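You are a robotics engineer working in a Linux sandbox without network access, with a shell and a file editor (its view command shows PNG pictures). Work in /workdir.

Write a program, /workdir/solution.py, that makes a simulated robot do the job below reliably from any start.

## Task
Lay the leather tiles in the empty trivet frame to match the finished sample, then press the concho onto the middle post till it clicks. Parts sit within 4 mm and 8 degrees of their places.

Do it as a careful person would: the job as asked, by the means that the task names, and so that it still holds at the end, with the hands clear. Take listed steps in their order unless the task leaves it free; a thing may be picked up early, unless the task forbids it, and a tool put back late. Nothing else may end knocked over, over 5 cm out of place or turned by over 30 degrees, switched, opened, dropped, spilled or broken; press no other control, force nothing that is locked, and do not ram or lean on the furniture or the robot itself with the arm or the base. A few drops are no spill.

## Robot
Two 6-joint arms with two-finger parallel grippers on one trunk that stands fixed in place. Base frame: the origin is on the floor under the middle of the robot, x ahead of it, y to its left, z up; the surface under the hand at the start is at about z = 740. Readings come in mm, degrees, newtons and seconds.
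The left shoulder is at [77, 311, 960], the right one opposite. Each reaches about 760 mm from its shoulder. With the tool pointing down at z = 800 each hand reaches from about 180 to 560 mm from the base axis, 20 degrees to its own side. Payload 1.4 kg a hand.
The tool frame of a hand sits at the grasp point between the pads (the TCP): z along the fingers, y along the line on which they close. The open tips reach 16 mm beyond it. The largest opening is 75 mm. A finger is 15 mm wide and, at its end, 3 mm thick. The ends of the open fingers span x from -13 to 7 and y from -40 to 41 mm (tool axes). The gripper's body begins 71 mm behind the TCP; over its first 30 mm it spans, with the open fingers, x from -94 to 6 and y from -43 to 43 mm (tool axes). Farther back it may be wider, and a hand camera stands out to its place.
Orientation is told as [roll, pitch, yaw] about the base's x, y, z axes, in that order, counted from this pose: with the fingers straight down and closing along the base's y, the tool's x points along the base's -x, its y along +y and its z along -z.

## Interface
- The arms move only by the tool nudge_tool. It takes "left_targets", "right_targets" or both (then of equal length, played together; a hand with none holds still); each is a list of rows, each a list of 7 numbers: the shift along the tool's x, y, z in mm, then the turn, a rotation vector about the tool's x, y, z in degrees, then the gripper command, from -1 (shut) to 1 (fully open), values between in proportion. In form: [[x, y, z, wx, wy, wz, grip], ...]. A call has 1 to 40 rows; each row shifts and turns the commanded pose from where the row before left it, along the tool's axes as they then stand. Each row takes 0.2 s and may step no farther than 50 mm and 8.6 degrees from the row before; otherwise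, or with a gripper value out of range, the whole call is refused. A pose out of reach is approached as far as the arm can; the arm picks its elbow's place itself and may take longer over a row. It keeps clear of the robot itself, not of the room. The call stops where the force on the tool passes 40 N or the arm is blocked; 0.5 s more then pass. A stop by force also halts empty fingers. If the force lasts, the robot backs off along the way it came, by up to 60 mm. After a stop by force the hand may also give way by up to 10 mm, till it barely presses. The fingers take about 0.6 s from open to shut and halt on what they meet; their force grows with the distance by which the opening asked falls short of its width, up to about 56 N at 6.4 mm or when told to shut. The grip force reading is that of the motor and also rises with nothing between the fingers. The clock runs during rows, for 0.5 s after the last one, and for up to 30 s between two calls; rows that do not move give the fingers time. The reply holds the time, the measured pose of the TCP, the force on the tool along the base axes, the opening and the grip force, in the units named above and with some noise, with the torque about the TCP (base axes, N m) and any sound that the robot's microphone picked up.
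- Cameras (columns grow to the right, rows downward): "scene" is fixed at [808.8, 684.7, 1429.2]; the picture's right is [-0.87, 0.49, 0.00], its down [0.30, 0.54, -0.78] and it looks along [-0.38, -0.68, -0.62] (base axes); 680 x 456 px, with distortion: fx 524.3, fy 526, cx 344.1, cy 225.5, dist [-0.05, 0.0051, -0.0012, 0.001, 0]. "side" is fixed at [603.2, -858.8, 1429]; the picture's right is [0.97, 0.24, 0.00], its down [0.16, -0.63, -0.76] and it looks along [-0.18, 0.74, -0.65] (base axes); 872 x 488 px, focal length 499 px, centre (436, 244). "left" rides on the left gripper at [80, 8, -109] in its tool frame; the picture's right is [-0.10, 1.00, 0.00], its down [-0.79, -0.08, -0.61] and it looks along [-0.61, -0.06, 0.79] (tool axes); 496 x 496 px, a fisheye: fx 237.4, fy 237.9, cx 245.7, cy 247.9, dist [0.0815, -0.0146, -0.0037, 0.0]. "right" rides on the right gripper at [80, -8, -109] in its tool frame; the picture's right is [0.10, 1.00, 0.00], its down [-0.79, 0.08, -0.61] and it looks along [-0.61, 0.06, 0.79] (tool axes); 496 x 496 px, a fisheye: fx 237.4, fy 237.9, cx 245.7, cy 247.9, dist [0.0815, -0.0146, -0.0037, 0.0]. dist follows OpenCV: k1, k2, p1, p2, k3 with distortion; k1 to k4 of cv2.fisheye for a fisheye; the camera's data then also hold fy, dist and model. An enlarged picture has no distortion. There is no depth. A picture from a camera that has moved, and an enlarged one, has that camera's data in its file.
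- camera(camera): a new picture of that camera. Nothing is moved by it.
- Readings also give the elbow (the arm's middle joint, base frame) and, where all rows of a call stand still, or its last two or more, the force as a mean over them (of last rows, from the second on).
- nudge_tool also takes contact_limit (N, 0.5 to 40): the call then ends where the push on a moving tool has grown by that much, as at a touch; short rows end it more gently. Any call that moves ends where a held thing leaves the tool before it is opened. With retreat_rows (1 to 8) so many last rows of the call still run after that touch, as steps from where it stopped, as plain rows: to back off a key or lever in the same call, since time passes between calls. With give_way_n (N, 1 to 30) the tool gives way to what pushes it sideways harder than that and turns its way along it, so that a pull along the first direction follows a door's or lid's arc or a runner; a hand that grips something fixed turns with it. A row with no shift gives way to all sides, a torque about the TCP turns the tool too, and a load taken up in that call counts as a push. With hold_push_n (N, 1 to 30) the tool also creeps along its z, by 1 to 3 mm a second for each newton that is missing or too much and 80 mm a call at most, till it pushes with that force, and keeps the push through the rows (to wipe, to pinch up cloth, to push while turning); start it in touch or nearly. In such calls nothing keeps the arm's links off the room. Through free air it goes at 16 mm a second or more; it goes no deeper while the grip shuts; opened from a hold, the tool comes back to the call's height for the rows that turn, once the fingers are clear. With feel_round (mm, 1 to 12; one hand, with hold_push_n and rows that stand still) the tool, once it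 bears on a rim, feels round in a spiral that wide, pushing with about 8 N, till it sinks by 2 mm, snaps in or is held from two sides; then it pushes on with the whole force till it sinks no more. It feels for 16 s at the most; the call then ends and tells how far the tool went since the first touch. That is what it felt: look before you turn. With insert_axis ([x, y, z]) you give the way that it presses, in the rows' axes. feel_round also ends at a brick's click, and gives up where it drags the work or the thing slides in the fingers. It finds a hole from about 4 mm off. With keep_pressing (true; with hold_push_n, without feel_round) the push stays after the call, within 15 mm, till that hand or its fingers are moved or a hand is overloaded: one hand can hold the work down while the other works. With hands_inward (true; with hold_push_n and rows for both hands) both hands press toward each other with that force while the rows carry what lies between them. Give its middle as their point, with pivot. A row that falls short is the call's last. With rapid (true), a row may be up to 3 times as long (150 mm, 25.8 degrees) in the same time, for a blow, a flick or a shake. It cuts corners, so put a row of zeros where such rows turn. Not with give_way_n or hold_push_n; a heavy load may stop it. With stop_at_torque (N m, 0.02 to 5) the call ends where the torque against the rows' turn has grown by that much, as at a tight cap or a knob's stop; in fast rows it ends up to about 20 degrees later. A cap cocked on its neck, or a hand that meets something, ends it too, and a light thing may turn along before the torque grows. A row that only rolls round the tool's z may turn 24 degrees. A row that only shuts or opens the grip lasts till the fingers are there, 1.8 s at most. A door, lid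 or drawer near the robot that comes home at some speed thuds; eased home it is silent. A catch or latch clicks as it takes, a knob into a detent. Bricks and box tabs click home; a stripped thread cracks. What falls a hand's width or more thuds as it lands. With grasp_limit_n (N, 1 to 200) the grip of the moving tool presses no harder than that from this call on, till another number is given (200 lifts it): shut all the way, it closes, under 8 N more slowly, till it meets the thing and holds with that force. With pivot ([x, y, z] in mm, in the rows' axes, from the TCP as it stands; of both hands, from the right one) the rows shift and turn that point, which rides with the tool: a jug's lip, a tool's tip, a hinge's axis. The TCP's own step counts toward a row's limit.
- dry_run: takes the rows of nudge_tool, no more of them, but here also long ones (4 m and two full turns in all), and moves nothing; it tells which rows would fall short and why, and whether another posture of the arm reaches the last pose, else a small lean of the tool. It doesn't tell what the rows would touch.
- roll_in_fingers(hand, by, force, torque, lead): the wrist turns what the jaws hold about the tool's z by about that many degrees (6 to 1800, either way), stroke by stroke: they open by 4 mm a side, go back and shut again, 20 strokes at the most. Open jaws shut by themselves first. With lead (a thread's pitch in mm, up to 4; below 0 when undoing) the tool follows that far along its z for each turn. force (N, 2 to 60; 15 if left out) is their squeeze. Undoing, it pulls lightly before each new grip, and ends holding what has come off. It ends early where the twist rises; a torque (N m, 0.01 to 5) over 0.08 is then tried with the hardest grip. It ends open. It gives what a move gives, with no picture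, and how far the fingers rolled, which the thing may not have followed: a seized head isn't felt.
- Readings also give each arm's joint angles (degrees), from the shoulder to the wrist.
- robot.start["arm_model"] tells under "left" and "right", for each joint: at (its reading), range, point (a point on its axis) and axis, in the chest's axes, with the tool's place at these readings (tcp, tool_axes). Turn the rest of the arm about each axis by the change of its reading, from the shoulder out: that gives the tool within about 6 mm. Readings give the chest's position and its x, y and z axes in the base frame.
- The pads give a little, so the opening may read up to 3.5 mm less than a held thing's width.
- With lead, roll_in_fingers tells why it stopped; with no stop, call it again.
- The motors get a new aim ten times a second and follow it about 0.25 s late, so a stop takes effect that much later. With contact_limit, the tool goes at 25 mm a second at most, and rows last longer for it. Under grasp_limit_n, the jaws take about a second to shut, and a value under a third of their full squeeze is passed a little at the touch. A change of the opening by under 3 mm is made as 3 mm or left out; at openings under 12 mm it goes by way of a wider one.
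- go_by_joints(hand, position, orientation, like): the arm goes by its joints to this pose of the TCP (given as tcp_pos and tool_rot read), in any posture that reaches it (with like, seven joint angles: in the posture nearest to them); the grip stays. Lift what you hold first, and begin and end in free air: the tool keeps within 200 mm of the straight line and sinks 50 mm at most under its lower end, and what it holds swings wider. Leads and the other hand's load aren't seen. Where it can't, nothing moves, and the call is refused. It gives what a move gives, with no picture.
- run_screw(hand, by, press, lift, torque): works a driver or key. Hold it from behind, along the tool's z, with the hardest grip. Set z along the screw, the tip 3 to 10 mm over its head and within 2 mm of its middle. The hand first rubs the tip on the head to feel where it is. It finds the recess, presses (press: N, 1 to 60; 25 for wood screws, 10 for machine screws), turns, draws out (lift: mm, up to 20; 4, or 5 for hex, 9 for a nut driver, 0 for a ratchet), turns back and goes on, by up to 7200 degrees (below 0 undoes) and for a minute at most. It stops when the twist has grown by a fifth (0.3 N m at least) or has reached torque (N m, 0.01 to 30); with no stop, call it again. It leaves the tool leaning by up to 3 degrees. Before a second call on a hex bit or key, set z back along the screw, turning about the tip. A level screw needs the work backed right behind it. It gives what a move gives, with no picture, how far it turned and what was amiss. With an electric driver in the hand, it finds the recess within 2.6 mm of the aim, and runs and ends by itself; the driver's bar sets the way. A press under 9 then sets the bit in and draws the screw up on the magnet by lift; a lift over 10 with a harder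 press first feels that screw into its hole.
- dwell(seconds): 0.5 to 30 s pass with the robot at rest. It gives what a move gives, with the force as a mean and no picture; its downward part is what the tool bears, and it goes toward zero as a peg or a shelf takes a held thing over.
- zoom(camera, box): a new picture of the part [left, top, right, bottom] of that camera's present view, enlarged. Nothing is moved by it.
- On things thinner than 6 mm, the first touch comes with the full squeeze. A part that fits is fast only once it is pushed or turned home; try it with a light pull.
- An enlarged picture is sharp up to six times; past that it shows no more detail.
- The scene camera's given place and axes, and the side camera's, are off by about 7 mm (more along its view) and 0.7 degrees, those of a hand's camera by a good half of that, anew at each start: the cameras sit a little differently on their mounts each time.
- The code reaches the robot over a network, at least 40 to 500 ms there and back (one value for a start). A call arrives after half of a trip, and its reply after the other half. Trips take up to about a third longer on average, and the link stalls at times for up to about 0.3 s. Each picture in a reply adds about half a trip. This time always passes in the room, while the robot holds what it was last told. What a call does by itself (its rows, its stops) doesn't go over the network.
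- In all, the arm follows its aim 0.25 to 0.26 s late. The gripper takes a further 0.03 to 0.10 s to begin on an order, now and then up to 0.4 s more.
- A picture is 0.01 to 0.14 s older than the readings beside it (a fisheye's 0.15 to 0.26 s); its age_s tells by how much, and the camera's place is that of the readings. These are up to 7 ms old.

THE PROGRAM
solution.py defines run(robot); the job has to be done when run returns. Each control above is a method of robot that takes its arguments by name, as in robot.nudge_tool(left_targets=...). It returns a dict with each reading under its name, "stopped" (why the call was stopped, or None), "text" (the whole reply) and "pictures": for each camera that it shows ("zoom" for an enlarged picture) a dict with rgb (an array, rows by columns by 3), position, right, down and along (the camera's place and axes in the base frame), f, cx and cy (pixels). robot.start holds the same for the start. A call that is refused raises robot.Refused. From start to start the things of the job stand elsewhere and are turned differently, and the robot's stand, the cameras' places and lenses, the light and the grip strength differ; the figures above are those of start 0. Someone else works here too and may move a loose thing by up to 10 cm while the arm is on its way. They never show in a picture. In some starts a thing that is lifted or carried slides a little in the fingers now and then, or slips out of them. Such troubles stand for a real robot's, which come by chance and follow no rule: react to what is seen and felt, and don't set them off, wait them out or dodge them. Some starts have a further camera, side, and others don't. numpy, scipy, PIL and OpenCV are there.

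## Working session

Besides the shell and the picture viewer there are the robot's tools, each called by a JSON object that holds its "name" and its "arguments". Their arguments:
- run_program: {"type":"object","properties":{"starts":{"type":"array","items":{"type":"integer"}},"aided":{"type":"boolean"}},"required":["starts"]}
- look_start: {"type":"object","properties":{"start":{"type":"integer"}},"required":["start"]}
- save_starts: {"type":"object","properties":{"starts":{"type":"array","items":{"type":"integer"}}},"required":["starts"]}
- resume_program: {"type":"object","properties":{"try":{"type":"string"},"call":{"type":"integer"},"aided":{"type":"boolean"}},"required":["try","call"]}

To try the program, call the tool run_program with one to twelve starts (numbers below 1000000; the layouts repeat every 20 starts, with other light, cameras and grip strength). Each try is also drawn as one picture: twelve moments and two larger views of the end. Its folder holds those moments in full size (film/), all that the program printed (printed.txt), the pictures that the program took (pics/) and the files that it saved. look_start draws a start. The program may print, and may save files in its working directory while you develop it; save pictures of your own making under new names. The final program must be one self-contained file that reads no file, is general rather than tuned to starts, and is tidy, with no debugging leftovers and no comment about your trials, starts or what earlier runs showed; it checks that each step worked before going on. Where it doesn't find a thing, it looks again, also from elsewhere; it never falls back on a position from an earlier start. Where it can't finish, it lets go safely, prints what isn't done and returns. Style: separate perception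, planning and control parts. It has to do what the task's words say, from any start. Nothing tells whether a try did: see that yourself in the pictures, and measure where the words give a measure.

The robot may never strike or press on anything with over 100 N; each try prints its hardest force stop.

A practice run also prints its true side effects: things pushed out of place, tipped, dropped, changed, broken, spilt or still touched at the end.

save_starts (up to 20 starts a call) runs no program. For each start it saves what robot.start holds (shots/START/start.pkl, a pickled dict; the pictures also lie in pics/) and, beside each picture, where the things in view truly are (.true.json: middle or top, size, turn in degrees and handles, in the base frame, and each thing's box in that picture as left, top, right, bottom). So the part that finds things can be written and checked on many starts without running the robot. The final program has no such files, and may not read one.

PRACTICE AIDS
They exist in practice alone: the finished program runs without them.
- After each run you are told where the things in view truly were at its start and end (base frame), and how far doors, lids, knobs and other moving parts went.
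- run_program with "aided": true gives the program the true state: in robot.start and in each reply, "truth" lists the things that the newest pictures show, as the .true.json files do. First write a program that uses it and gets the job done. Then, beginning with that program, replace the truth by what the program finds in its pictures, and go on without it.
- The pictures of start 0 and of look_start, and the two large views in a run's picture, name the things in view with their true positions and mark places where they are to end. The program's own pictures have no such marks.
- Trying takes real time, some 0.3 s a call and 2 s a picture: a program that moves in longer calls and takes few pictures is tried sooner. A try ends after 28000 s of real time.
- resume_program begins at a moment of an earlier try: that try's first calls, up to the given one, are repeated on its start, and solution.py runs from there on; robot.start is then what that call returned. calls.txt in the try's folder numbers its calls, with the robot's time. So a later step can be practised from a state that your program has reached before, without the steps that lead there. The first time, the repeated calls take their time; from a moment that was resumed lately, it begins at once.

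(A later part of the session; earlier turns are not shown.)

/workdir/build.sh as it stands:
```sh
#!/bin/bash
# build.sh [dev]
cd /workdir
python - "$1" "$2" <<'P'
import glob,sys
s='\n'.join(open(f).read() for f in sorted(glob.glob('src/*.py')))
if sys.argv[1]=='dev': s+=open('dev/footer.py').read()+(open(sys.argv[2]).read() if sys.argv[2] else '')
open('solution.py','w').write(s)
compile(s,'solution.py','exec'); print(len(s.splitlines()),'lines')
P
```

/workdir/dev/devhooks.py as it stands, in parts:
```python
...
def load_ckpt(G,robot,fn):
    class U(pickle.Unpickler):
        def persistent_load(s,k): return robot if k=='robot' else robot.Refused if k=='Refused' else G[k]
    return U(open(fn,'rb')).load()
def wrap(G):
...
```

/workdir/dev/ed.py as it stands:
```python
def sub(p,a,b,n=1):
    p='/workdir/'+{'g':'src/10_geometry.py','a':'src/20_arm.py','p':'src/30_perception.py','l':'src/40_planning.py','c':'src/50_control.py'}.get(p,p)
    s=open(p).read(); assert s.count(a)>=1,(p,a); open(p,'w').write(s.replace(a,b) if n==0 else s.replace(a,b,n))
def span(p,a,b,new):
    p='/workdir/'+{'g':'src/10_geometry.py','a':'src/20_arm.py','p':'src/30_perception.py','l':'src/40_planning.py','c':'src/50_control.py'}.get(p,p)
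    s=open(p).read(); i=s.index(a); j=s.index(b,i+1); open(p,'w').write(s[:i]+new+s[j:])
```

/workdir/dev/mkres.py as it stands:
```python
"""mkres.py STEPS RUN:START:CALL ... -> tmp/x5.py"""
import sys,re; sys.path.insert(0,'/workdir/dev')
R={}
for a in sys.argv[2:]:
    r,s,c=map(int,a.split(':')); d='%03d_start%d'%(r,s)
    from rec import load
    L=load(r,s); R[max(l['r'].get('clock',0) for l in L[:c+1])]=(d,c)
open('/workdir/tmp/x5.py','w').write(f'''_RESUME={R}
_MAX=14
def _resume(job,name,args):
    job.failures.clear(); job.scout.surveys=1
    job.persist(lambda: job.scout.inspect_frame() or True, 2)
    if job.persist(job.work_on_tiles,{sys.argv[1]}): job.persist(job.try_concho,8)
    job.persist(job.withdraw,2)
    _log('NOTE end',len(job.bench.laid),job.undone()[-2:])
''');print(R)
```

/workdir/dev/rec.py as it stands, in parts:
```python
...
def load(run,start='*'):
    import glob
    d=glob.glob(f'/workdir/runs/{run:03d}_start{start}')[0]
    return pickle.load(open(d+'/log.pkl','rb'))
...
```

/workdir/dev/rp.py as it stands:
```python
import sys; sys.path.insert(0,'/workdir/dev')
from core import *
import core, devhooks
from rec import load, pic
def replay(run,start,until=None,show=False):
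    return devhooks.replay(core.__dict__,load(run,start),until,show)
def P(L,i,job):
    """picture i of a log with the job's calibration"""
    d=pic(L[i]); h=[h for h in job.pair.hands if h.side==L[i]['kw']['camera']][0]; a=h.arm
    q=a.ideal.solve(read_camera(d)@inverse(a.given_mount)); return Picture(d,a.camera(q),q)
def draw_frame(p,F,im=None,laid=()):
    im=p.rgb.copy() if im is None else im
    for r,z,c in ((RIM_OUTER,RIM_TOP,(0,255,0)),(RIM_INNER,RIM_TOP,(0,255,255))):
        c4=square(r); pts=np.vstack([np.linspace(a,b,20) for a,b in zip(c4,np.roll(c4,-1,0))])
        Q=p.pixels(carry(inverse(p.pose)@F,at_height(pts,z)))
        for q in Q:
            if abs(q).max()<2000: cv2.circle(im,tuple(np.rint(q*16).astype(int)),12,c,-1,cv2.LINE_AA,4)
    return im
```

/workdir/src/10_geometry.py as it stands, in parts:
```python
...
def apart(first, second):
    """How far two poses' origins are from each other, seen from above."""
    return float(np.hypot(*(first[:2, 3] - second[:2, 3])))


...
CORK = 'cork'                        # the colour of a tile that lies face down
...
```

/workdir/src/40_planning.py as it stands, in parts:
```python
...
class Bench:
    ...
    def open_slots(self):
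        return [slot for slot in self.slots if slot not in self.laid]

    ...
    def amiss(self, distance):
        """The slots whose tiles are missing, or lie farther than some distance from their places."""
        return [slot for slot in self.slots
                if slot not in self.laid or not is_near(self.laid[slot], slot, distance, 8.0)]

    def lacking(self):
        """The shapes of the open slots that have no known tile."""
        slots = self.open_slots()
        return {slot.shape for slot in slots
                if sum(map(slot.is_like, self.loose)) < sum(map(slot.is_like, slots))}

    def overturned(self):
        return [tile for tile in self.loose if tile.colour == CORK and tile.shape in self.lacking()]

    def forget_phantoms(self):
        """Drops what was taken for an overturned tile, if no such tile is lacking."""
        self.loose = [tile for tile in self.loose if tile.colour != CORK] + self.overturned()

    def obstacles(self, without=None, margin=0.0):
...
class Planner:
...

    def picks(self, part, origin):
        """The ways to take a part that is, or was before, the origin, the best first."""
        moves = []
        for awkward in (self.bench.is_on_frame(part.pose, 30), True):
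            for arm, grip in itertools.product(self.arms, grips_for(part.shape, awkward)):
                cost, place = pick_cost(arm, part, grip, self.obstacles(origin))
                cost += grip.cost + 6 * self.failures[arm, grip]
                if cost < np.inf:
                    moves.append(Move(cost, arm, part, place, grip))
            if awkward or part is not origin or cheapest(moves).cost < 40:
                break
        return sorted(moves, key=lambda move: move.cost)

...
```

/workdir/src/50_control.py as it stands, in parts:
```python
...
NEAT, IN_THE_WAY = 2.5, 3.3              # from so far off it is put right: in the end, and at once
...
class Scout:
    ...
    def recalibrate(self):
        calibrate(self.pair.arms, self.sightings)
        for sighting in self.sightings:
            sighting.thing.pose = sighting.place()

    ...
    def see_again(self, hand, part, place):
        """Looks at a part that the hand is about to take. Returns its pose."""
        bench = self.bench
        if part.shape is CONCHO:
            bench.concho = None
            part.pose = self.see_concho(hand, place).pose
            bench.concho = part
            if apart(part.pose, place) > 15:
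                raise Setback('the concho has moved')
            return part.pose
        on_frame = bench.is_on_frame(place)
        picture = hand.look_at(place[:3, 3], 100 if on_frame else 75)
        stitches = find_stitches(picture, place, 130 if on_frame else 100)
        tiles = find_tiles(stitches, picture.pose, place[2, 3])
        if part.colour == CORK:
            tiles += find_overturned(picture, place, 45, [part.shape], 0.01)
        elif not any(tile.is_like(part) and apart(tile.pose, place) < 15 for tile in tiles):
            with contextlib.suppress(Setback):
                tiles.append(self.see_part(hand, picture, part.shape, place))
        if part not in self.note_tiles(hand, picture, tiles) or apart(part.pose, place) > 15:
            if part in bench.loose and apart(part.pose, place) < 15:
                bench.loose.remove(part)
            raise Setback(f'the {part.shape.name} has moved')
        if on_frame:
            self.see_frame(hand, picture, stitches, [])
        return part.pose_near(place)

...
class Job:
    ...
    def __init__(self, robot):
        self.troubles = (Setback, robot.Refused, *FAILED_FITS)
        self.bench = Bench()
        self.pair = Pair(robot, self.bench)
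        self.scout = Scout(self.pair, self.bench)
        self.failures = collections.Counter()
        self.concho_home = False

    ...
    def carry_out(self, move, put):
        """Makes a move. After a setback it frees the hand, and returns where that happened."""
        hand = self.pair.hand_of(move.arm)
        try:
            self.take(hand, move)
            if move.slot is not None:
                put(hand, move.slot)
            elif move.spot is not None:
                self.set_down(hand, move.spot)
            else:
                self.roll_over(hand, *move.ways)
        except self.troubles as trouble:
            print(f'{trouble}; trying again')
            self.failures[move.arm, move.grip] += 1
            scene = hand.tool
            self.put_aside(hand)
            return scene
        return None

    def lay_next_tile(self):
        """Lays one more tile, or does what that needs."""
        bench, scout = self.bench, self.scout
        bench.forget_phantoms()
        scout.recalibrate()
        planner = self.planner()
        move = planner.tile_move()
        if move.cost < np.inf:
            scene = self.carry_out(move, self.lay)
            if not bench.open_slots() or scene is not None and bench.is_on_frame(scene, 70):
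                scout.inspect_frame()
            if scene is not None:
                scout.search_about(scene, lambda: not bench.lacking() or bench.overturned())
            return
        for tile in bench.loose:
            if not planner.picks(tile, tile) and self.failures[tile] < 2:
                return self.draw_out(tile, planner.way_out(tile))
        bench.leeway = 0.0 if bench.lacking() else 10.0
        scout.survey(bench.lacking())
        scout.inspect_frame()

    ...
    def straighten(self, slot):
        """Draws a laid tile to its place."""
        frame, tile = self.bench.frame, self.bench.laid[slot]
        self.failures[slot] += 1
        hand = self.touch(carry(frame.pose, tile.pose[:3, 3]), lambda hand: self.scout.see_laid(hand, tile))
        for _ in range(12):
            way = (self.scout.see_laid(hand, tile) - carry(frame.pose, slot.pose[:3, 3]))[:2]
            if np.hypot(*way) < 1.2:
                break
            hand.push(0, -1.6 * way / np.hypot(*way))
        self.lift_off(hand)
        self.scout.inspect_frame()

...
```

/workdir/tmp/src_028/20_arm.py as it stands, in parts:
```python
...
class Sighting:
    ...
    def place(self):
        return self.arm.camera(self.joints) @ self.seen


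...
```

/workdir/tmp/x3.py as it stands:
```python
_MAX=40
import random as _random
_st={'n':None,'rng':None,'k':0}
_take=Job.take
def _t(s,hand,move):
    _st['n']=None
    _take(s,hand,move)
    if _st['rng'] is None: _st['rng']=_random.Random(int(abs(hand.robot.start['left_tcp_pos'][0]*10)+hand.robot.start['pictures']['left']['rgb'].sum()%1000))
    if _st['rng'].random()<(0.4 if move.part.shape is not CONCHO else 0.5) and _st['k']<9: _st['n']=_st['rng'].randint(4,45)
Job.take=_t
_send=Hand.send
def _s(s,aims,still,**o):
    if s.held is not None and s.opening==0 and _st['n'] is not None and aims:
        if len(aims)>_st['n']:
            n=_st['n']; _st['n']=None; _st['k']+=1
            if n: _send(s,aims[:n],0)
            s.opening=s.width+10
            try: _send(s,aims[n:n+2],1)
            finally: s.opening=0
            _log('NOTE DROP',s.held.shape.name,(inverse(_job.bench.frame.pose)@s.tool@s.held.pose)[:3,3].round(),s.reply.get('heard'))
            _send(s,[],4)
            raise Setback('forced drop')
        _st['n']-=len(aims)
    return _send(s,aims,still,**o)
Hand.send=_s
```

```bash
cd /workdir && python - <<'E'
import sys; sys.path.insert(0,'dev')
from ed import *
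sub('l','''        """Drops what was taken for an overturned tile, if no such tile is lacking."""
        self.loose = [tile for tile in self.loose if tile.colour != CORK] + self.overturned()
''','''        """Drops what was taken for a tile, if the pattern wants no such tile."""
        wanted = {slot.shape for slot in self.open_slots()}
        self.loose = self.overturned() + [tile for tile in self.loose
                                          if tile.colour != CORK and tile.shape in wanted]
''')
sub('l','''    def picks(self, part, origin):
''','''    def doubt(self, arm, grip, place):
        """The cost of a grip that has failed before, or of one like it in the very same place."""
        return sum(6 * (move.grip is grip)
                   + 20 * (move.grip.pitch == grip.pitch and apart(move.place, place) < 10)
                   for move in self.failures if move.arm is arm)

    def picks(self, part, origin):
''')
sub('l','''                cost += grip.cost + 6 * self.failures[arm, grip]
''','''                cost += grip.cost + self.doubt(arm, grip, place)
''')
sub('c','''        self.failures = collections.Counter()
''','''        self.failures = []                      # moves that didn't work out
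        self.drags = collections.Counter()      # how often each tile or slot's tile was drawn along
''')
sub('c','self.failures[move.arm, move.grip] += 1','self.failures.append(move)')
sub('c','self.failures[tile]','self.drags[tile]',0)
sub('c','self.failures[slot]','self.drags[slot]',0)
sub('c','''        bench.forget_phantoms()
        scout.recalibrate()''','''        scout.recalibrate()''')
sub('c','''        bench = self.bench
        for slot in bench.amiss(IN_THE_WAY''','''        bench = self.bench
        bench.forget_phantoms()
        for slot in bench.amiss(IN_THE_WAY''')
sub('dev/mkres.py','job.failures.clear();','job.failures=[]; job.drags=collections.Counter();')
sub('dev/devhooks.py','''    return U(open(fn,'rb')).load()''','''    r=U(open(fn,'rb')).load()
    if not hasattr(r[0],'drags'):
        import collections; r[0].drags=collections.Counter(); r[0].failures=[]
    return r''')
E
grep -n "failures\|drags" src/*.py | cut -c1-140; ./build.sh dev tmp/x3.py; grep -E "TAKE|SETBACK|NOTE" runs/029_start135/trace.txt | cut -c1-170 | tail -50
```

```text
src/40_planning.py:248:    def __init__(self, arms, bench, failures):
src/40_planning.py:249:        self.arms, self.bench, self.failures = arms, bench, failures
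src/40_planning.py:258:                   for move in self.failures if move.arm is arm)
src/50_control.py:479:        self.failures = []                      # moves that didn't work out
src/50_control.py:480:        self.drags = collections.Counter()      # how often each tile or slot's tile was drawn along
src/50_control.py:484:        return Planner(self.pair.arms, self.bench, self.failures)
src/50_control.py:632:            self.failures.append(move)
src/50_control.py:652:            if not planner.picks(tile, tile) and self.drags[tile] < 2:
src/50_control.py:676:        self.drags[tile] += 1
src/50_control.py:687:        self.drags[slot] += 1
src/50_control.py:702:            if slot in bench.laid and self.drags[slot] < (2 if bench.open_slots() else 3):
2211 lines
[328] SETBACK forced drop
[334] NOTE inspect laid 6 worst 4.4 mm 1.2 deg loose 9 strays []
[338] TAKE right diamond red 455 -106 761 pitch 0 slot 6 cost 12
[393] TAKE right diamond teal 344 -134 760 pitch 0 slot 7 cost 10
[412] NOTE DROP diamond [ 39. -16.  10.] None
[413] SETBACK forced drop
[419] NOTE inspect laid 8 worst 3.5 mm 1.4 deg loose 8 strays []
[419] TAKE left square  518 436 760 pitch 0 slot 8 cost 8
[452] NOTE DROP square [55. 54.  7.] None
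[453] SETBACK forced drop
[459] NOTE inspect laid 9 worst 3.5 mm 1.1 deg loose 7 strays []
[459] TAKE left square  402 344 760 pitch 10 slot 9 cost 8
[490] TAKE right square  337 -256 760 pitch 0 slot 10 cost 7
[518] TAKE right square  253 -140 760 pitch 10 slot 11 cost 10
[547] TAKE left triangle  491 339 760 pitch 0 slot 12 cost 13
[584] TAKE left triangle  381 224 760 pitch 0 slot 13 cost 7
[615] TAKE right triangle  511 -355 761 pitch 0 slot 14 cost 8
[628] NOTE DROP triangle [-68.  -1.  23.] None
[629] SETBACK forced drop
[636] NOTE inspect laid 13 worst 3.2 mm 0.5 deg loose 3 strays [('triangle', '-65.4 3.5 6.6', 20), ('triangle', '65.1 1.7 -2.7', 0)]
[636] TAKE left triangle  348 48 776 pitch 10 slot 14 cost 35
[646] SETBACK the triangle is not where it should be
[646] SETBACK the triangle has moved
[649] NOTE inspect laid 13 worst 3.3 mm 0.6 deg loose 3 strays [('triangle', '-65.3 3.3 6.4', 19), ('triangle', '65.3 1.7 -3.0', 1)]
[649] TAKE left triangle  348 48 775 pitch 10 slot 14 cost 41
[661] SETBACK the triangle is not where it should be
[661] SETBACK the triangle has moved
[664] NOTE inspect laid 13 worst 3.3 mm 0.6 deg loose 4 strays [('triangle', '-65.4 3.4 6.9', 20), ('triangle', '46.2 11.2 31.1', 2), ('triangle', '65.1 1.7 -2.5', 1)]
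[664] TAKE left triangle  460 57 800 pitch 10 slot 12 cost 10
[668] SETBACK the triangle is not where it should be
[668] SETBACK the triangle has moved
[671] NOTE inspect laid 14 worst 3.6 mm 1.4 deg loose 2 strays [('triangle', '-65.4 3.4 6.6', 20)]
[671] TAKE left triangle  347 47 776 pitch 10 slot 14 cost 39
[678] SETBACK the triangle has moved
[681] NOTE inspect laid 13 worst 3.4 mm 0.6 deg loose 3 strays [('triangle', '-65.4 3.3 6.1', 19), ('triangle', '65.6 1.6 -3.7', 0)]
[681] TAKE left triangle  348 48 775 pitch 10 slot 14 cost 48
[709] TAKE left triangle  396 112 790 pitch 0 slot 12 cost 9
[715] SETBACK the triangle has moved
[718] NOTE inspect laid 14 worst 3.3 mm 0.9 deg loose 2 strays [('triangle', '65.5 1.5 -3.5', 1)]
[718] TAKE right triangle  414 -122 759 pitch 0 slot 15 cost 8
[731] NOTE DROP triangle [  1. -68.  14.] None
[732] SETBACK forced drop
[738] NOTE inspect laid 15 worst 2.4 mm 0.9 deg loose 1 strays [('triangle', '65.2 1.7 -3.0', 1)]
[804] NOTE survey 1 6.3 2.0 7.5 0.1 -1.5 0.0 -0.1 1.6 0.3 3.7 -0.8 -0.7 0.1 0.0 0.1 | -6.3 -2.0 2.6 -0.1 -0.6 -0.0 -0.1 0.8 -0.3 1.7 -0.0 2.4 0.0 0.0 0.3
[807] NOTE inspect laid 16 worst 2.4 mm 1.2 deg loose 0 strays []
[807] TAKE left concho  247 46 762 pitch 0 slot C cost 3
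[818] NOTE DROP concho [ 1.  0. 33.] None
[819] SETBACK forced drop
[829] TAKE left concho  401 42 780 pitch 0 slot C cost 7
[880] NOTE inspect laid 15 worst 2.7 mm 0.6 deg loose 1 strays [('triangle', '64.9 1.7 -2.3', 1)]
```

{"name": "run_program", "arguments": {"starts": [142,143,144,145,146,147,153,154], "aided": true}}

```text
start 142: the program ran to its end; ended at 1162 s after 651 calls; force stops 0; side effects: none; picture: runs/041_start142/film.png
truly, at the start (base frame, mm): leather diamond tile middle [547.0, 226.0, 754.0], turned -61.0 degrees; leather diamond tile middle [542.0, -444.0, 754.0], turned 94.0 degrees; leather diamond tile middle [416.0, -248.0, 754.0], turned -61.0 degrees; leather diamond tile middle [434.0, 301.0, 754.0], turned -5.0 degrees; leather diamond tile middle [265.0, 245.0, 754.0], turned -94.0 degrees; leather diamond tile middle [509.0, -291.0, 754.0], turned -50.0 degrees; leather diamond tile middle [546.0, 340.0, 754.0], turned 14.0 degrees; leather diamond tile middle [385.0, -450.0, 754.0], turned 91.0 degrees; leather triangle tile middle [471.0, 234.0, 754.0], turned -42.0 degrees; leather triangle tile middle [317.0, 333.0, 754.0], turned 34.0 degrees; leather triangle tile middle [324.0, -439.0, 754.0], turned -82.0 degrees; leather triangle tile middle [435.0, -336.0, 754.0], turned 10.0 degrees; leather square tile middle [438.0, 113.0, 754.0], turned 11.0 degrees; leather square tile middle [340.0, 171.0, 754.0], turned 134.0 degrees; leather square tile middle [265.0, -240.0, 754.0], turned -45.0 degrees; leather square tile middle [350.0, -343.0, 754.0], turned -67.0 degrees
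truly, at the end (base frame, mm): leather diamond tile middle [410.0, -18.0, 762.0], turned -66.0 degrees; leather diamond tile middle [464.0, -71.0, 762.0], turned 157.0 degrees; leather diamond tile middle [440.0, -94.0, 762.0], turned -67.0 degrees; leather diamond tile middle [441.0, -17.0, 762.0], turned -112.0 degrees; leather diamond tile middle [386.0, -71.0, 762.0], turned 23.0 degrees; leather diamond tile middle [409.0, -94.0, 762.0], turned 68.0 degrees; leather diamond tile middle [464.0, -40.0, 762.0], turned 23.0 degrees; leather diamond tile middle [388.0, -40.0, 762.0], turned 158.0 degrees; leather triangle tile middle [363.0, -55.0, 762.0], turned -180.0 degrees; leather triangle tile middle [425.0, 6.0, 762.0], turned 91.0 degrees; leather triangle tile middle [487.0, -55.0, 762.0], turned 1.0 degrees; leather triangle tile middle [425.0, -117.0, 762.0], turned -89.0 degrees; leather square tile middle [372.0, -1.0, 762.0], turned -134.0 degrees; leather square tile middle [480.0, -1.0, 762.0], turned -135.0 degrees; leather square tile middle [371.0, -109.0, 762.0], turned 45.0 degrees; leather square tile middle [479.0, -109.0, 762.0], turned -135.0 degrees
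Done.
calls 652 real 759 s

start 143: the program ran to its end; ended at 1477 s after 779 calls; force stops 0; side effects: none; picture: runs/041_start143/film.png
truly, at the start (base frame, mm): leather diamond tile middle [391.0, 373.0, 754.0], turned 147.0 degrees; leather diamond tile middle [300.0, -237.0, 754.0], turned 46.0 degrees; leather diamond tile middle [299.0, -152.0, 754.0], turned 175.0 degrees; leather diamond tile middle [487.0, 160.0, 754.0], turned 45.0 degrees; leather diamond tile middle [238.0, 307.0, 754.0], turned 105.0 degrees; leather diamond tile middle [441.0, -237.0, 754.0], turned 86.0 degrees; leather diamond tile middle [376.0, 141.0, 754.0], turned -52.0 degrees; leather diamond tile middle [215.0, -305.0, 754.0], turned -84.0 degrees; leather triangle tile middle [371.0, 283.0, 754.0], turned -99.0 degrees; leather triangle tile middle [469.0, 252.0, 754.0], turned 82.0 degrees; leather triangle tile middle [363.0, -389.0, 754.0], turned -164.0 degrees; leather triangle tile middle [450.0, -359.0, 754.0], turned -29.0 degrees; leather square tile middle [536.0, 362.0, 754.0], turned 14.0 degrees; leather square tile middle [275.0, 152.0, 754.0], turned 47.0 degrees; leather square tile middle [445.0, -147.0, 754.0], turned -179.0 degrees; leather square tile middle [290.0, -355.0, 754.0], turned -77.0 degrees
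truly, at the end (base frame, mm): leather diamond tile middle [413.0, 10.0, 762.0], turned -157.0 degrees; leather diamond tile middle [337.0, 10.0, 762.0], turned 157.0 degrees; leather diamond tile middle [391.0, -44.0, 762.0], turned -67.0 degrees; leather diamond tile middle [390.0, 33.0, 762.0], turned -113.0 degrees; leather diamond tile middle [337.0, -21.0, 762.0], turned -157.0 degrees; leather diamond tile middle [412.0, -21.0, 762.0], turned -22.0 degrees; leather diamond tile middle [358.0, 32.0, 762.0], turned -68.0 degrees; leather diamond tile middle [360.0, -43.0, 762.0], turned 67.0 degrees; leather triangle tile middle [314.0, -6.0, 762.0], turned 180.0 degrees; leather triangle tile middle [374.0, 55.0, 762.0], turned 89.0 degrees; leather triangle tile middle [375.0, -68.0, 762.0], turned -89.0 degrees; leather triangle tile middle [436.0, -6.0, 762.0], turned 0.0 degrees; leather square tile middle [321.0, 48.0, 762.0], turned -135.0 degrees; leather square tile middle [429.0, 47.0, 762.0], turned 45.0 degrees; leather square tile middle [322.0, -60.0, 762.0], turned -135.0 degrees; leather square tile middle [429.0, -59.0, 762.0], turned 135.0 degrees
Done.
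calls 780 real 939 s

start 144: the program ran to its end; ended at 1055 s after 615 calls; force stops 0; side effects: none; picture: runs/041_start144/film.png
truly, at the start (base frame, mm): leather diamond tile middle [547.0, 75.0, 754.0], turned 13.0 degrees; leather diamond tile middle [300.0, -290.0, 754.0], turned -82.0 degrees; leather diamond tile middle [397.0, -348.0, 754.0], turned 127.0 degrees; leather diamond tile middle [459.0, 245.0, 754.0], turned 42.0 degrees; leather diamond tile middle [269.0, 181.0, 754.0], turned 7.0 degrees; leather diamond tile middle [470.0, -290.0, 754.0], turned -83.0 degrees; leather diamond tile middle [470.0, 80.0, 754.0], turned -100.0 degrees; leather diamond tile middle [215.0, -405.0, 754.0], turned -84.0 degrees; leather triangle tile middle [314.0, 263.0, 754.0], turned 37.0 degrees; leather triangle tile middle [236.0, -28.0, 754.0], turned -28.0 degrees; leather triangle tile middle [403.0, -241.0, 754.0], turned 121.0 degrees; leather triangle tile middle [460.0, -458.0, 754.0], turned -104.0 degrees; leather square tile middle [312.0, 56.0, 754.0], turned 68.0 degrees; leather square tile middle [215.0, 80.0, 754.0], turned -46.0 degrees; leather square tile middle [215.0, -290.0, 754.0], turned -45.0 degrees; leather square tile middle [310.0, -477.0, 754.0], turned -20.0 degrees
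truly, at the end (base frame, mm): leather diamond tile middle [413.0, -90.0, 762.0], turned 22.0 degrees; leather diamond tile middle [337.0, -90.0, 762.0], turned -23.0 degrees; leather diamond tile middle [392.0, -145.0, 762.0], turned -68.0 degrees; leather diamond tile middle [391.0, -67.0, 762.0], turned 67.0 degrees; leather diamond tile middle [336.0, -121.0, 762.0], turned 23.0 degrees; leather diamond tile middle [413.0, -121.0, 762.0], turned -21.0 degrees; leather diamond tile middle [359.0, -66.0, 762.0], turned -67.0 degrees; leather diamond tile middle [359.0, -143.0, 762.0], turned 68.0 degrees; leather triangle tile middle [375.0, -44.0, 762.0], turned 90.0 degrees; leather triangle tile middle [436.0, -105.0, 762.0], turned 0.0 degrees; leather triangle tile middle [314.0, -105.0, 762.0], turned -180.0 degrees; leather triangle tile middle [375.0, -167.0, 762.0], turned -90.0 degrees; leather square tile middle [430.0, -51.0, 762.0], turned 45.0 degrees; leather square tile middle [321.0, -159.0, 762.0], turned 45.0 degrees; leather square tile middle [321.0, -51.0, 762.0], turned 45.0 degrees; leather square tile middle [430.0, -159.0, 762.0], turned 135.0 degrees
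Done.
calls 616 real 746 s

start 145: the program ran to its end; ended at 1774 s after 1020 calls; force stops 0; side effects: none; picture: runs/041_start145/film.png
truly, at the start (base frame, mm): leather diamond tile middle [400.0, 80.0, 754.0], turned -87.0 degrees; leather diamond tile middle [403.0, -252.0, 754.0], turned -75.0 degrees; leather diamond tile middle [480.0, -260.0, 754.0], turned -87.0 degrees; leather diamond tile middle [461.0, 164.0, 754.0], turned -154.0 degrees; leather diamond tile middle [449.0, 287.0, 754.0], turned -51.0 degrees; leather diamond tile middle [556.0, -261.0, 754.0], turned 67.0 degrees; leather diamond tile middle [378.0, 289.0, 754.0], turned 82.0 degrees; leather diamond tile middle [424.0, -498.0, 754.0], turned -92.0 degrees; leather triangle tile middle [356.0, 178.0, 754.0], turned -32.0 degrees; leather triangle tile middle [542.0, 273.0, 754.0], turned 93.0 degrees; leather triangle tile middle [508.0, -499.0, 754.0], turned -157.0 degrees; leather triangle tile middle [637.0, -461.0, 754.0], turned -79.0 degrees; leather square tile middle [648.0, 250.0, 754.0], turned -19.0 degrees; leather square tile middle [315.0, 80.0, 754.0], turned -46.0 degrees; leather square tile middle [315.0, -290.0, 754.0], turned -45.0 degrees; leather square tile middle [421.0, -383.0, 754.0], turned -126.0 degrees
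truly, at the end (base frame, mm): leather diamond tile middle [491.0, -143.0, 762.0], turned -69.0 degrees; leather diamond tile middle [437.0, -89.0, 762.0], turned 157.0 degrees; leather diamond tile middle [513.0, -89.0, 762.0], turned 21.0 degrees; leather diamond tile middle [490.0, -68.0, 762.0], turned 66.0 degrees; leather diamond tile middle [459.0, -67.0, 762.0], turned -68.0 degrees; leather diamond tile middle [459.0, -143.0, 762.0], turned 69.0 degrees; leather diamond tile middle [437.0, -120.0, 762.0], turned 23.0 degrees; leather diamond tile middle [512.0, -120.0, 762.0], turned -24.0 degrees; leather triangle tile middle [536.0, -104.0, 762.0], turned 0.0 degrees; leather triangle tile middle [475.0, -43.0, 762.0], turned 91.0 degrees; leather triangle tile middle [475.0, -166.0, 762.0], turned -90.0 degrees; leather triangle tile middle [414.0, -105.0, 762.0], turned 180.0 degrees; leather square tile middle [529.0, -51.0, 762.0], turned -45.0 degrees; leather square tile middle [422.0, -51.0, 762.0], turned 45.0 degrees; leather square tile middle [421.0, -158.0, 762.0], turned -45.0 degrees; leather square tile middle [530.0, -159.0, 762.0], turned -135.0 degrees
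Done.
calls 1021 real 1199 s

start 146: the program ran to its end; ended at 2228 s after 1266 calls; force stops 0; side effects: none; picture: runs/041_start146/film.png
truly, at the start (base frame, mm): leather diamond tile middle [588.0, 238.0, 754.0], turned 120.0 degrees; leather diamond tile middle [535.0, -427.0, 754.0], turned 166.0 degrees; leather diamond tile middle [429.0, -452.0, 754.0], turned 80.0 degrees; leather diamond tile middle [339.0, 327.0, 754.0], turned 21.0 degrees; leather diamond tile middle [363.0, 167.0, 754.0], turned -12.0 degrees; leather diamond tile middle [365.0, -247.0, 754.0], turned -113.0 degrees; leather diamond tile middle [473.0, 140.0, 754.0], turned -29.0 degrees; leather diamond tile middle [265.0, -355.0, 754.0], turned -84.0 degrees; leather triangle tile middle [530.0, 340.0, 754.0], turned 97.0 degrees; leather triangle tile middle [503.0, 253.0, 754.0], turned -113.0 degrees; leather triangle tile middle [516.0, -197.0, 754.0], turned -101.0 degrees; leather triangle tile middle [459.0, -267.0, 754.0], turned 28.0 degrees; leather square tile middle [607.0, 121.0, 754.0], turned -67.0 degrees; leather square tile middle [265.0, 130.0, 754.0], turned -46.0 degrees; leather square tile middle [265.0, -240.0, 754.0], turned -45.0 degrees; leather square tile middle [415.0, -358.0, 754.0], turned -144.0 degrees
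truly, at the end (base frame, mm): leather diamond tile middle [441.0, -93.0, 762.0], turned 113.0 degrees; leather diamond tile middle [387.0, -38.0, 762.0], turned 157.0 degrees; leather diamond tile middle [462.0, -38.0, 762.0], turned 22.0 degrees; leather diamond tile middle [441.0, -15.0, 762.0], turned -113.0 degrees; leather diamond tile middle [386.0, -70.0, 762.0], turned -157.0 degrees; leather diamond tile middle [409.0, -92.0, 762.0], turned -113.0 degrees; leather diamond tile middle [409.0, -16.0, 762.0], turned -67.0 degrees; leather diamond tile middle [464.0, -70.0, 762.0], turned 158.0 degrees; leather triangle tile middle [424.0, 7.0, 762.0], turned 90.0 degrees; leather triangle tile middle [364.0, -54.0, 762.0], turned 180.0 degrees; leather triangle tile middle [487.0, -53.0, 762.0], turned 0.0 degrees; leather triangle tile middle [425.0, -116.0, 762.0], turned -89.0 degrees; leather square tile middle [479.0, 0.0, 762.0], turned -45.0 degrees; leather square tile middle [370.0, 0.0, 762.0], turned -45.0 degrees; leather square tile middle [480.0, -108.0, 762.0], turned -45.0 degrees; leather square tile middle [370.0, -109.0, 762.0], turned -135.0 degrees
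Not done: the concho is not pressed on
calls 1267 real 1306 s

start 147: the program ran to its end; ended at 2280 s after 1096 calls; force stops 0; side effects: none; picture: runs/041_start147/film.png
truly, at the start (base frame, mm): leather diamond tile middle [447.0, 280.0, 754.0], turned 2.0 degrees; leather diamond tile middle [513.0, -456.0, 754.0], turned 33.0 degrees; leather diamond tile middle [439.0, -380.0, 754.0], turned -8.0 degrees; leather diamond tile middle [480.0, 79.0, 754.0], turned -176.0 degrees; leather diamond tile middle [296.0, 279.0, 754.0], turned -25.0 degrees; leather diamond tile middle [470.0, -290.0, 754.0], turned -83.0 degrees; leather diamond tile middle [560.0, 69.0, 754.0], turned 93.0 degrees; leather diamond tile middle [215.0, -405.0, 754.0], turned -84.0 degrees; leather triangle tile middle [260.0, 206.0, 754.0], turned -171.0 degrees; leather triangle tile middle [422.0, 206.0, 754.0], turned 42.0 degrees; leather triangle tile middle [397.0, -254.0, 754.0], turned 133.0 degrees; leather triangle tile middle [387.0, -493.0, 754.0], turned 7.0 degrees; leather square tile middle [546.0, 245.0, 754.0], turned 147.0 degrees; leather square tile middle [325.0, 71.0, 754.0], turned -98.0 degrees; leather square tile middle [215.0, -290.0, 754.0], turned -45.0 degrees; leather square tile middle [290.0, -454.0, 754.0], turned -145.0 degrees
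truly, at the end (base frame, mm): leather diamond tile middle [359.0, -66.0, 762.0], turned -67.0 degrees; leather diamond tile middle [358.0, -143.0, 762.0], turned 68.0 degrees; leather diamond tile middle [414.0, -88.0, 762.0], turned 23.0 degrees; leather diamond tile middle [339.0, -89.0, 762.0], turned 157.0 degrees; leather diamond tile middle [337.0, -120.0, 762.0], turned 22.0 degrees; leather diamond tile middle [390.0, -67.0, 762.0], turned 68.0 degrees; leather diamond tile middle [390.0, -144.0, 762.0], turned 113.0 degrees; leather diamond tile middle [413.0, -120.0, 762.0], turned 157.0 degrees; leather triangle tile middle [315.0, -104.0, 762.0], turned 180.0 degrees; leather triangle tile middle [375.0, -43.0, 762.0], turned 90.0 degrees; leather triangle tile middle [370.0, -168.0, 772.0], turned 147.0 degrees; leather triangle tile middle [437.0, -105.0, 762.0], turned 0.0 degrees; leather square tile middle [321.0, -51.0, 762.0], turned 45.0 degrees; leather square tile middle [429.0, -158.0, 762.0], turned -135.0 degrees; leather square tile middle [320.0, -159.0, 762.0], turned 45.0 degrees; leather square tile middle [429.0, -51.0, 762.0], turned 45.0 degrees
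Not done: a triangle is not in its place; the concho is not pressed on
calls 1097 real 1587 s

start 153: the program ran to its end; ended at 1867 s after 883 calls; force stops 0; side effects: none; picture: runs/041_start153/film.png
truly, at the start (base frame, mm): leather diamond tile middle [300.0, 180.0, 754.0], turned -87.0 degrees; leather diamond tile middle [300.0, -190.0, 754.0], turned -82.0 degrees; leather diamond tile middle [450.0, -395.0, 754.0], turned -126.0 degrees; leather diamond tile middle [402.0, 350.0, 754.0], turned 36.0 degrees; leather diamond tile middle [233.0, 324.0, 754.0], turned -93.0 degrees; leather diamond tile middle [470.0, -190.0, 754.0], turned -83.0 degrees; leather diamond tile middle [520.0, 153.0, 754.0], turned -14.0 degrees; leather diamond tile middle [215.0, -305.0, 754.0], turned -84.0 degrees; leather triangle tile middle [313.0, 288.0, 754.0], turned 142.0 degrees; leather triangle tile middle [390.0, 143.0, 754.0], turned 109.0 degrees; leather triangle tile middle [393.0, -253.0, 754.0], turned -80.0 degrees; leather triangle tile middle [298.0, -398.0, 754.0], turned -177.0 degrees; leather square tile middle [510.0, 282.0, 754.0], turned 53.0 degrees; leather square tile middle [215.0, 180.0, 754.0], turned -46.0 degrees; leather square tile middle [215.0, -190.0, 754.0], turned -45.0 degrees; leather square tile middle [300.0, -305.0, 754.0], turned -44.0 degrees
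truly, at the end (base frame, mm): leather diamond tile middle [337.0, -20.0, 762.0], turned -157.0 degrees; leather diamond tile middle [414.0, -20.0, 762.0], turned 157.0 degrees; leather diamond tile middle [390.0, -43.0, 762.0], turned -68.0 degrees; leather diamond tile middle [391.0, 34.0, 762.0], turned 67.0 degrees; leather diamond tile middle [413.0, 11.0, 762.0], turned -158.0 degrees; leather diamond tile middle [336.0, 11.0, 762.0], turned -21.0 degrees; leather diamond tile middle [360.0, 33.0, 762.0], turned -68.0 degrees; leather diamond tile middle [359.0, -41.0, 762.0], turned 68.0 degrees; leather triangle tile middle [375.0, 57.0, 762.0], turned 90.0 degrees; leather triangle tile middle [436.0, -5.0, 762.0], turned 0.0 degrees; leather triangle tile middle [374.0, -67.0, 762.0], turned -89.0 degrees; leather triangle tile middle [314.0, -5.0, 762.0], turned 180.0 degrees; leather square tile middle [429.0, 48.0, 762.0], turned 45.0 degrees; leather square tile middle [321.0, 49.0, 762.0], turned -134.0 degrees; leather square tile middle [321.0, -59.0, 762.0], turned 45.0 degrees; leather square tile middle [430.0, -59.0, 762.0], turned 134.0 degrees
Done.
calls 884 real 1069 s

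start 154: the program ran to its end; ended at 1253 s after 694 calls; force stops 0; side effects: none; picture: runs/041_start154/film.png
truly, at the start (base frame, mm): leather diamond tile middle [266.0, 482.0, 754.0], turned 171.0 degrees; leather diamond tile middle [300.0, -90.0, 754.0], turned -82.0 degrees; leather diamond tile middle [249.0, -302.0, 754.0], turned -97.0 degrees; leather diamond tile middle [385.0, 395.0, 754.0], turned -95.0 degrees; leather diamond tile middle [378.0, 295.0, 754.0], turned -26.0 degrees; leather diamond tile middle [535.0, -255.0, 754.0], turned 48.0 degrees; leather diamond tile middle [277.0, 377.0, 754.0], turned -148.0 degrees; leather diamond tile middle [215.0, -205.0, 754.0], turned -84.0 degrees; leather triangle tile middle [478.0, 424.0, 754.0], turned -27.0 degrees; leather triangle tile middle [398.0, 218.0, 754.0], turned -86.0 degrees; leather triangle tile middle [456.0, -110.0, 754.0], turned -8.0 degrees; leather triangle tile middle [338.0, -296.0, 754.0], turned -15.0 degrees; leather square tile middle [547.0, 378.0, 754.0], turned -1.0 degrees; leather square tile middle [262.0, 250.0, 754.0], turned -37.0 degrees; leather square tile middle [215.0, -90.0, 754.0], turned -45.0 degrees; leather square tile middle [365.0, -197.0, 754.0], turned 111.0 degrees
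truly, at the end (base frame, mm): leather diamond tile middle [338.0, 79.0, 762.0], turned -158.0 degrees; leather diamond tile middle [413.0, 80.0, 762.0], turned -23.0 degrees; leather diamond tile middle [391.0, 57.0, 762.0], turned 113.0 degrees; leather diamond tile middle [389.0, 133.0, 762.0], turned -112.0 degrees; leather diamond tile middle [359.0, 133.0, 762.0], turned -68.0 degrees; leather diamond tile middle [360.0, 57.0, 762.0], turned 67.0 degrees; leather diamond tile middle [414.0, 111.0, 762.0], turned -158.0 degrees; leather diamond tile middle [338.0, 110.0, 762.0], turned 156.0 degrees; leather triangle tile middle [375.0, 157.0, 762.0], turned 90.0 degrees; leather triangle tile middle [315.0, 95.0, 762.0], turned 180.0 degrees; leather triangle tile middle [437.0, 96.0, 762.0], turned 1.0 degrees; leather triangle tile middle [375.0, 34.0, 762.0], turned -90.0 degrees; leather square tile middle [321.0, 149.0, 762.0], turned -45.0 degrees; leather square tile middle [430.0, 148.0, 762.0], turned -45.0 degrees; leather square tile middle [430.0, 41.0, 762.0], turned -135.0 degrees; leather square tile middle [321.0, 40.0, 762.0], turned 135.0 degrees
Done.
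calls 695 real 838 s
```

```bash
cd /workdir; grep -E "TAKE|SETBACK|NOTE" runs/041_start146/trace.txt | cut -c1-150 | tail -22; echo; grep -E "TAKE|SETBACK|NOTE" runs/041_start147/trace.txt | cut -c1-150 | tail -34; for s in 142 143 144 145 153 154; do echo $s $(grep -c "NOTE DROP" runs/041_start$s/trace.txt) $(grep SETBACK runs/041_start$s/trace.txt | grep -vc forced); done
```

```text
[933] NOTE survey 0 -6.8 0.3 7.8 0.0 -0.8 0.0 -0.0 1.0 0.0 -2.2 -1.2 -0.6 0.1 -0.6 -0.4 | 6.8 -0.3 5.7 -0.1 -1.3 -0.0 -0.1 1.3 -0.2 1.9 0.9 -2.3 0.6 0
[937] SETBACK the concho is not where it was
[941] SETBACK the concho is not where it was
[946] SETBACK the concho is not where it was
[1011] NOTE survey 0 -6.8 0.3 7.8 0.0 -0.8 0.0 -0.0 1.0 0.0 -2.2 -1.2 -0.6 0.1 -0.6 -0.4 | 6.8 -0.3 5.7 -0.1 -1.3 -0.0 -0.1 1.3 -0.2 1.9 0.9 -2.3 0.6 
[1015] SETBACK the concho is not where it was
[1019] SETBACK the concho is not where it was
[1023] SETBACK the concho is not where it was
[1027] SETBACK the concho is not where it was
[1093] NOTE survey 0 -6.8 0.3 7.8 0.0 -0.8 0.0 -0.0 1.0 0.0 -2.2 -1.2 -0.6 0.1 -0.6 -0.4 | 6.8 -0.3 5.7 -0.1 -1.3 -0.0 -0.1 1.3 -0.2 1.9 0.9 -2.3 0.6 
[1097] SETBACK the concho is not where it was
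[1101] SETBACK the concho is not where it was
[1105] SETBACK the concho is not where it was
[1109] SETBACK the concho is not where it was
[1113] SETBACK the concho is not where it was
[1179] NOTE survey 0 -6.8 0.3 7.8 0.0 -0.8 0.0 -0.0 1.0 0.0 -2.2 -1.2 -0.6 0.1 -0.6 -0.4 | 6.8 -0.3 5.7 -0.1 -1.3 -0.0 -0.1 1.3 -0.2 1.9 0.9 -2.3 0.6 
[1183] SETBACK the concho is not where it was
[1187] SETBACK the concho is not where it was
[1192] SETBACK the concho is not where it was
[1197] SETBACK the concho is not where it was
[1263] NOTE survey 0 -6.8 0.3 7.8 0.0 -0.8 0.0 -0.0 1.0 0.0 -2.2 -1.2 -0.6 0.1 -0.6 -0.4 | 6.8 -0.3 5.7 -0.1 -1.3 -0.0 -0.1 1.3 -0.2 1.9 0.9 -2.3 0.6 
[1265] NOTE inspect laid 16 worst 1.6 mm 0.7 deg loose 0 strays []

[480] NOTE inspect laid 14 worst 1.7 mm 0.5 deg loose 1 strays []
[490] TAKE left triangle  267 208 760 pitch 10 slot 14 cost 9
[582] NOTE survey 0 -4.1 3.6 5.2 0.2 -0.7 0.1 -0.2 0.6 0.1 -3.8 -1.7 -2.2 0.6 -0.3 0.1 | 4.1 -3.6 5.6 -0.1 -1.0 -0.1 -0.3 1.0 -0.4 -1.9 -1.3 0.3 -0.5 
[584] NOTE inspect laid 15 worst 1.9 mm 0.5 deg loose 0 strays []
[650] NOTE survey 1 -4.1 3.6 5.2 0.2 -0.7 0.1 -0.2 0.6 0.1 -3.8 -1.7 -2.2 0.6 -0.3 0.1 | 4.1 -3.6 5.5 -0.1 -1.0 -0.1 -0.3 1.0 -0.4 -1.8 -1.3 0.2 -0.5 
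[652] NOTE inspect laid 15 worst 2.0 mm 0.5 deg loose 1 strays []
[652] NOTE draw_out triangle cork 731.2 -111.1 760.0 way 60.0 0.0
[652] SETBACK a tile is out of reach
[652] NOTE draw_out triangle cork 731.2 -111.1 760.0 way 60.0 0.0
[652] SETBACK a tile is out of reach
[718] NOTE survey 1 -4.1 3.6 5.2 0.2 -0.7 0.1 -0.2 0.6 0.1 -3.8 -1.7 -2.2 0.6 -0.3 0.1 | 4.1 -3.6 5.4 -0.1 -1.0 -0.1 -0.3 1.0 -0.4 -1.8 -1.3 0.2 -0.5 
[720] NOTE inspect laid 15 worst 2.1 mm 0.5 deg loose 1 strays []
[720] TAKE left triangle cork 509 377 760 pitch 0 slot RELAY cost 27
[724] SETBACK the triangle has moved
[724] TAKE left triangle cork 523 413 760 pitch -38 slot TUMBLE cost 34
[727] SETBACK the triangle has moved
[803] NOTE survey 0 -4.1 3.6 5.2 0.2 -0.7 0.1 -0.2 0.6 0.1 -3.8 -1.7 -2.2 0.6 -0.3 0.1 | 4.1 -3.6 5.4 -0.1 -1.0 -0.1 -0.3 1.0 -0.4 -1.8 -1.3 0.2 -0.5 
[805] NOTE inspect laid 15 worst 2.1 mm 0.5 deg loose 0 strays []
[871] NOTE survey 2 -4.1 3.6 5.2 0.2 -0.7 0.1 -0.2 0.6 0.1 -3.8 -1.7 -2.2 0.6 -0.3 0.1 | 4.1 -3.6 5.3 -0.1 -1.0 -0.1 -0.3 1.0 -0.4 -1.8 -1.3 0.2 -0.5 
[873] NOTE inspect laid 15 worst 2.2 mm 0.4 deg loose 2 strays []
[873] TAKE left triangle cork 506 395 760 pitch 10 slot RELAY cost 28
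[877] SETBACK the triangle has moved
[877] NOTE draw_out triangle cork 728.6 -111.1 760.0 way 60.0 0.0
[877] SETBACK a tile is out of reach
[877] NOTE draw_out triangle cork 728.6 -111.1 760.0 way 60.0 0.0
[877] SETBACK a tile is out of reach
[943] NOTE survey 1 -4.1 3.6 5.2 0.2 -0.7 0.1 -0.2 0.6 0.1 -3.8 -1.7 -2.2 0.6 -0.3 0.1 | 4.1 -3.6 5.3 -0.1 -1.0 -0.1 -0.3 0.9 -0.4 -1.8 -1.3 0.2 -0.5 
[945] NOTE inspect laid 15 worst 2.1 mm 0.5 deg loose 1 strays []
[945] TAKE left triangle cork 508 379 760 pitch 20 slot RELAY cost 32
[949] SETBACK the triangle has moved
[1025] NOTE survey 0 -4.1 3.6 5.2 0.2 -0.7 0.1 -0.2 0.6 0.1 -3.8 -1.7 -2.2 0.6 -0.3 0.1 | 4.1 -3.6 5.2 -0.1 -1.0 -0.1 -0.3 0.9 -0.4 -1.8 -1.3 0.2 -0.5
[1027] NOTE inspect laid 15 worst 2.2 mm 0.5 deg loose 0 strays []
[1093] NOTE survey 1 -4.1 3.6 5.2 0.2 -0.7 0.1 -0.2 0.6 0.1 -3.8 -1.7 -2.2 0.6 -0.3 0.1 | 4.1 -3.6 5.2 -0.1 -1.0 -0.1 -0.3 0.9 -0.4 -1.8 -1.3 0.2 -0.5
[1095] NOTE inspect laid 15 worst 2.2 mm 0.5 deg loose 1 strays []
142 6 4
143 8 5
144 6 0
145 6 4
153 5 2
154 8 2
```

View /workdir/runs/041_start146/film.png

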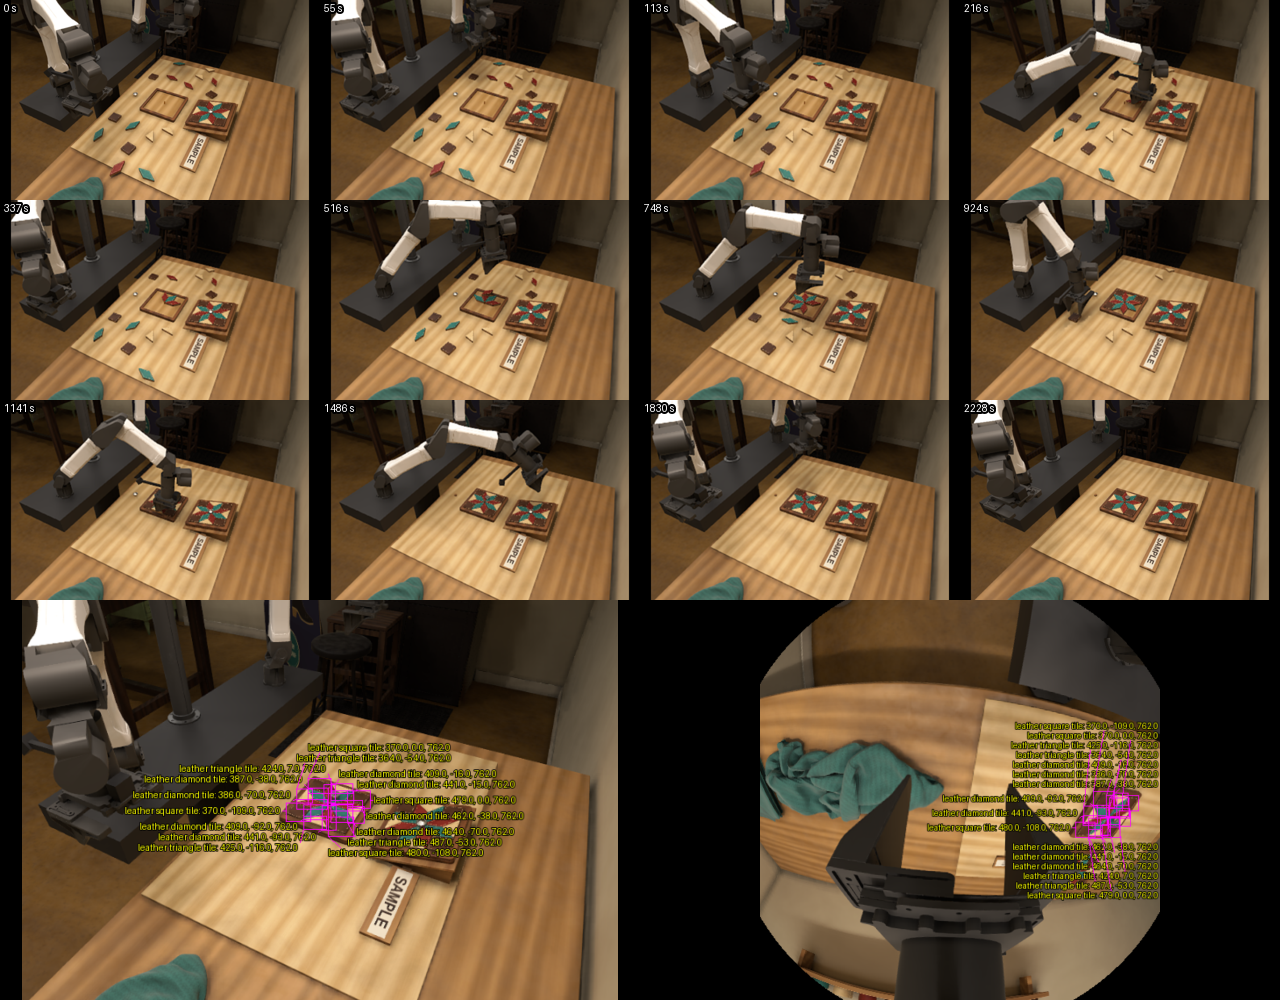

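```bash
cd /workdir && grep -nE "concho" runs/041_start146/trace.txt | cut -c1-150 | head -24; grep -E "TAKE|SETBACK|NOTE" runs/041_start147/trace.txt | cut -c1-150 | grep -B8 -A3 "^\[480\]"; cat dev/ps.py
```

```text
5:[96]   concho 258.4 -59.0 761.7 tilt 1.1 q 0.94 d 10.1 2.3 -0.3 -1.1 -0.0 0.0
6:[96]   found concho 258.4 -59.0 761.7
488:[656] TAKE right concho  258 -59 762 pitch 0 slot C cost 3
489:[659]   concho 257.2 -57.7 761.4 tilt 0.0 q 0.99 d 1.4 1.2 -0.2 -0.0 -1.0 -0.0
491:[661]   concho 257.0 -57.5 761.4 tilt 0.3 q 0.94 d 0.2 0.2 -0.1 -0.2 -0.2 0.0
493:[663]   concho 257.1 -57.3 761.4 tilt 0.1 q 0.94 d 0.2 -0.1 0.1 0.1 0.2 0.0
496:[667] NOTE DROP concho [-0.  2. 32.] None
499:[678] SETBACK the concho is not where it was
500:[684] SETBACK the concho is not where it was
501:[690] SETBACK the concho is not where it was
502:[696] SETBACK the concho is not where it was
504:[769] SETBACK the concho is not where it was
505:[773] SETBACK the concho is not where it was
506:[777] SETBACK the concho is not where it was
507:[781] SETBACK the concho is not where it was
509:[851] SETBACK the concho is not where it was
510:[855] SETBACK the concho is not where it was
511:[859] SETBACK the concho is not where it was
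512:[863] SETBACK the concho is not where it was
513:[867] SETBACK the concho is not where it was
515:[937] SETBACK the concho is not where it was
516:[941] SETBACK the concho is not where it was
517:[946] SETBACK the concho is not where it was
519:[1015] SETBACK the concho is not where it was
[341] TAKE left square  558 246 761 pitch 0 slot 9 cost 9
[365] TAKE right square  226 -291 761 pitch -15 slot 10 cost 11
[387] TAKE right square  336 71 760 pitch 0 slot 11 cost 7
[410] TAKE right triangle  401 -495 760 pitch -15 slot 12 cost 13
[437] TAKE left triangle  433 209 760 pitch 0 slot 13 cost 8
[462] TAKE right triangle  406 -254 760 pitch 0 slot 14 cost 7
[473] NOTE DROP triangle [-37. -31.  27.] None
[474] SETBACK forced drop
[480] NOTE inspect laid 14 worst 1.7 mm 0.5 deg loose 1 strays []
[490] TAKE left triangle  267 208 760 pitch 10 slot 14 cost 9
[582] NOTE survey 0 -4.1 3.6 5.2 0.2 -0.7 0.1 -0.2 0.6 0.1 -3.8 -1.7 -2.2 0.6 -0.3 0.1 | 4.1 -3.6 5.6 -0.1 -1.0 -0.1 -0.3 1.0 -0.4 -1.9 -1.3 0.3 -0.5 
[584] NOTE inspect laid 15 worst 1.9 mm 0.5 deg loose 0 strays []
"""ps.py RUN START:IDX ... montage of the last picture up to each index"""
import sys; sys.path.insert(0,'/workdir/dev')
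from rp import *
run=int(sys.argv[1]); ims=[];lab=[];C={}
for a in sys.argv[2:]:
    s,idx=a.split(':'); L=C.get(s) or load(run,s); C[s]=L
    for i in map(int,idx.split(',')):
        i=max(j for j in range(i+1) if L[j]['name'] in('zoom','camera')); ims.append(pic(L[i])['rgb']); lab.append(f'{s}:{i}')
montage(ims,min(len(ims),3 if len(ims)<7 else 4),w=496 if len(ims)<7 else 400,labels=lab)
```

```bash
cd /workdir && python dev/ps.py 41 146:663,676,677,678 147:476,478,480,584
```

```text
(no output)
```

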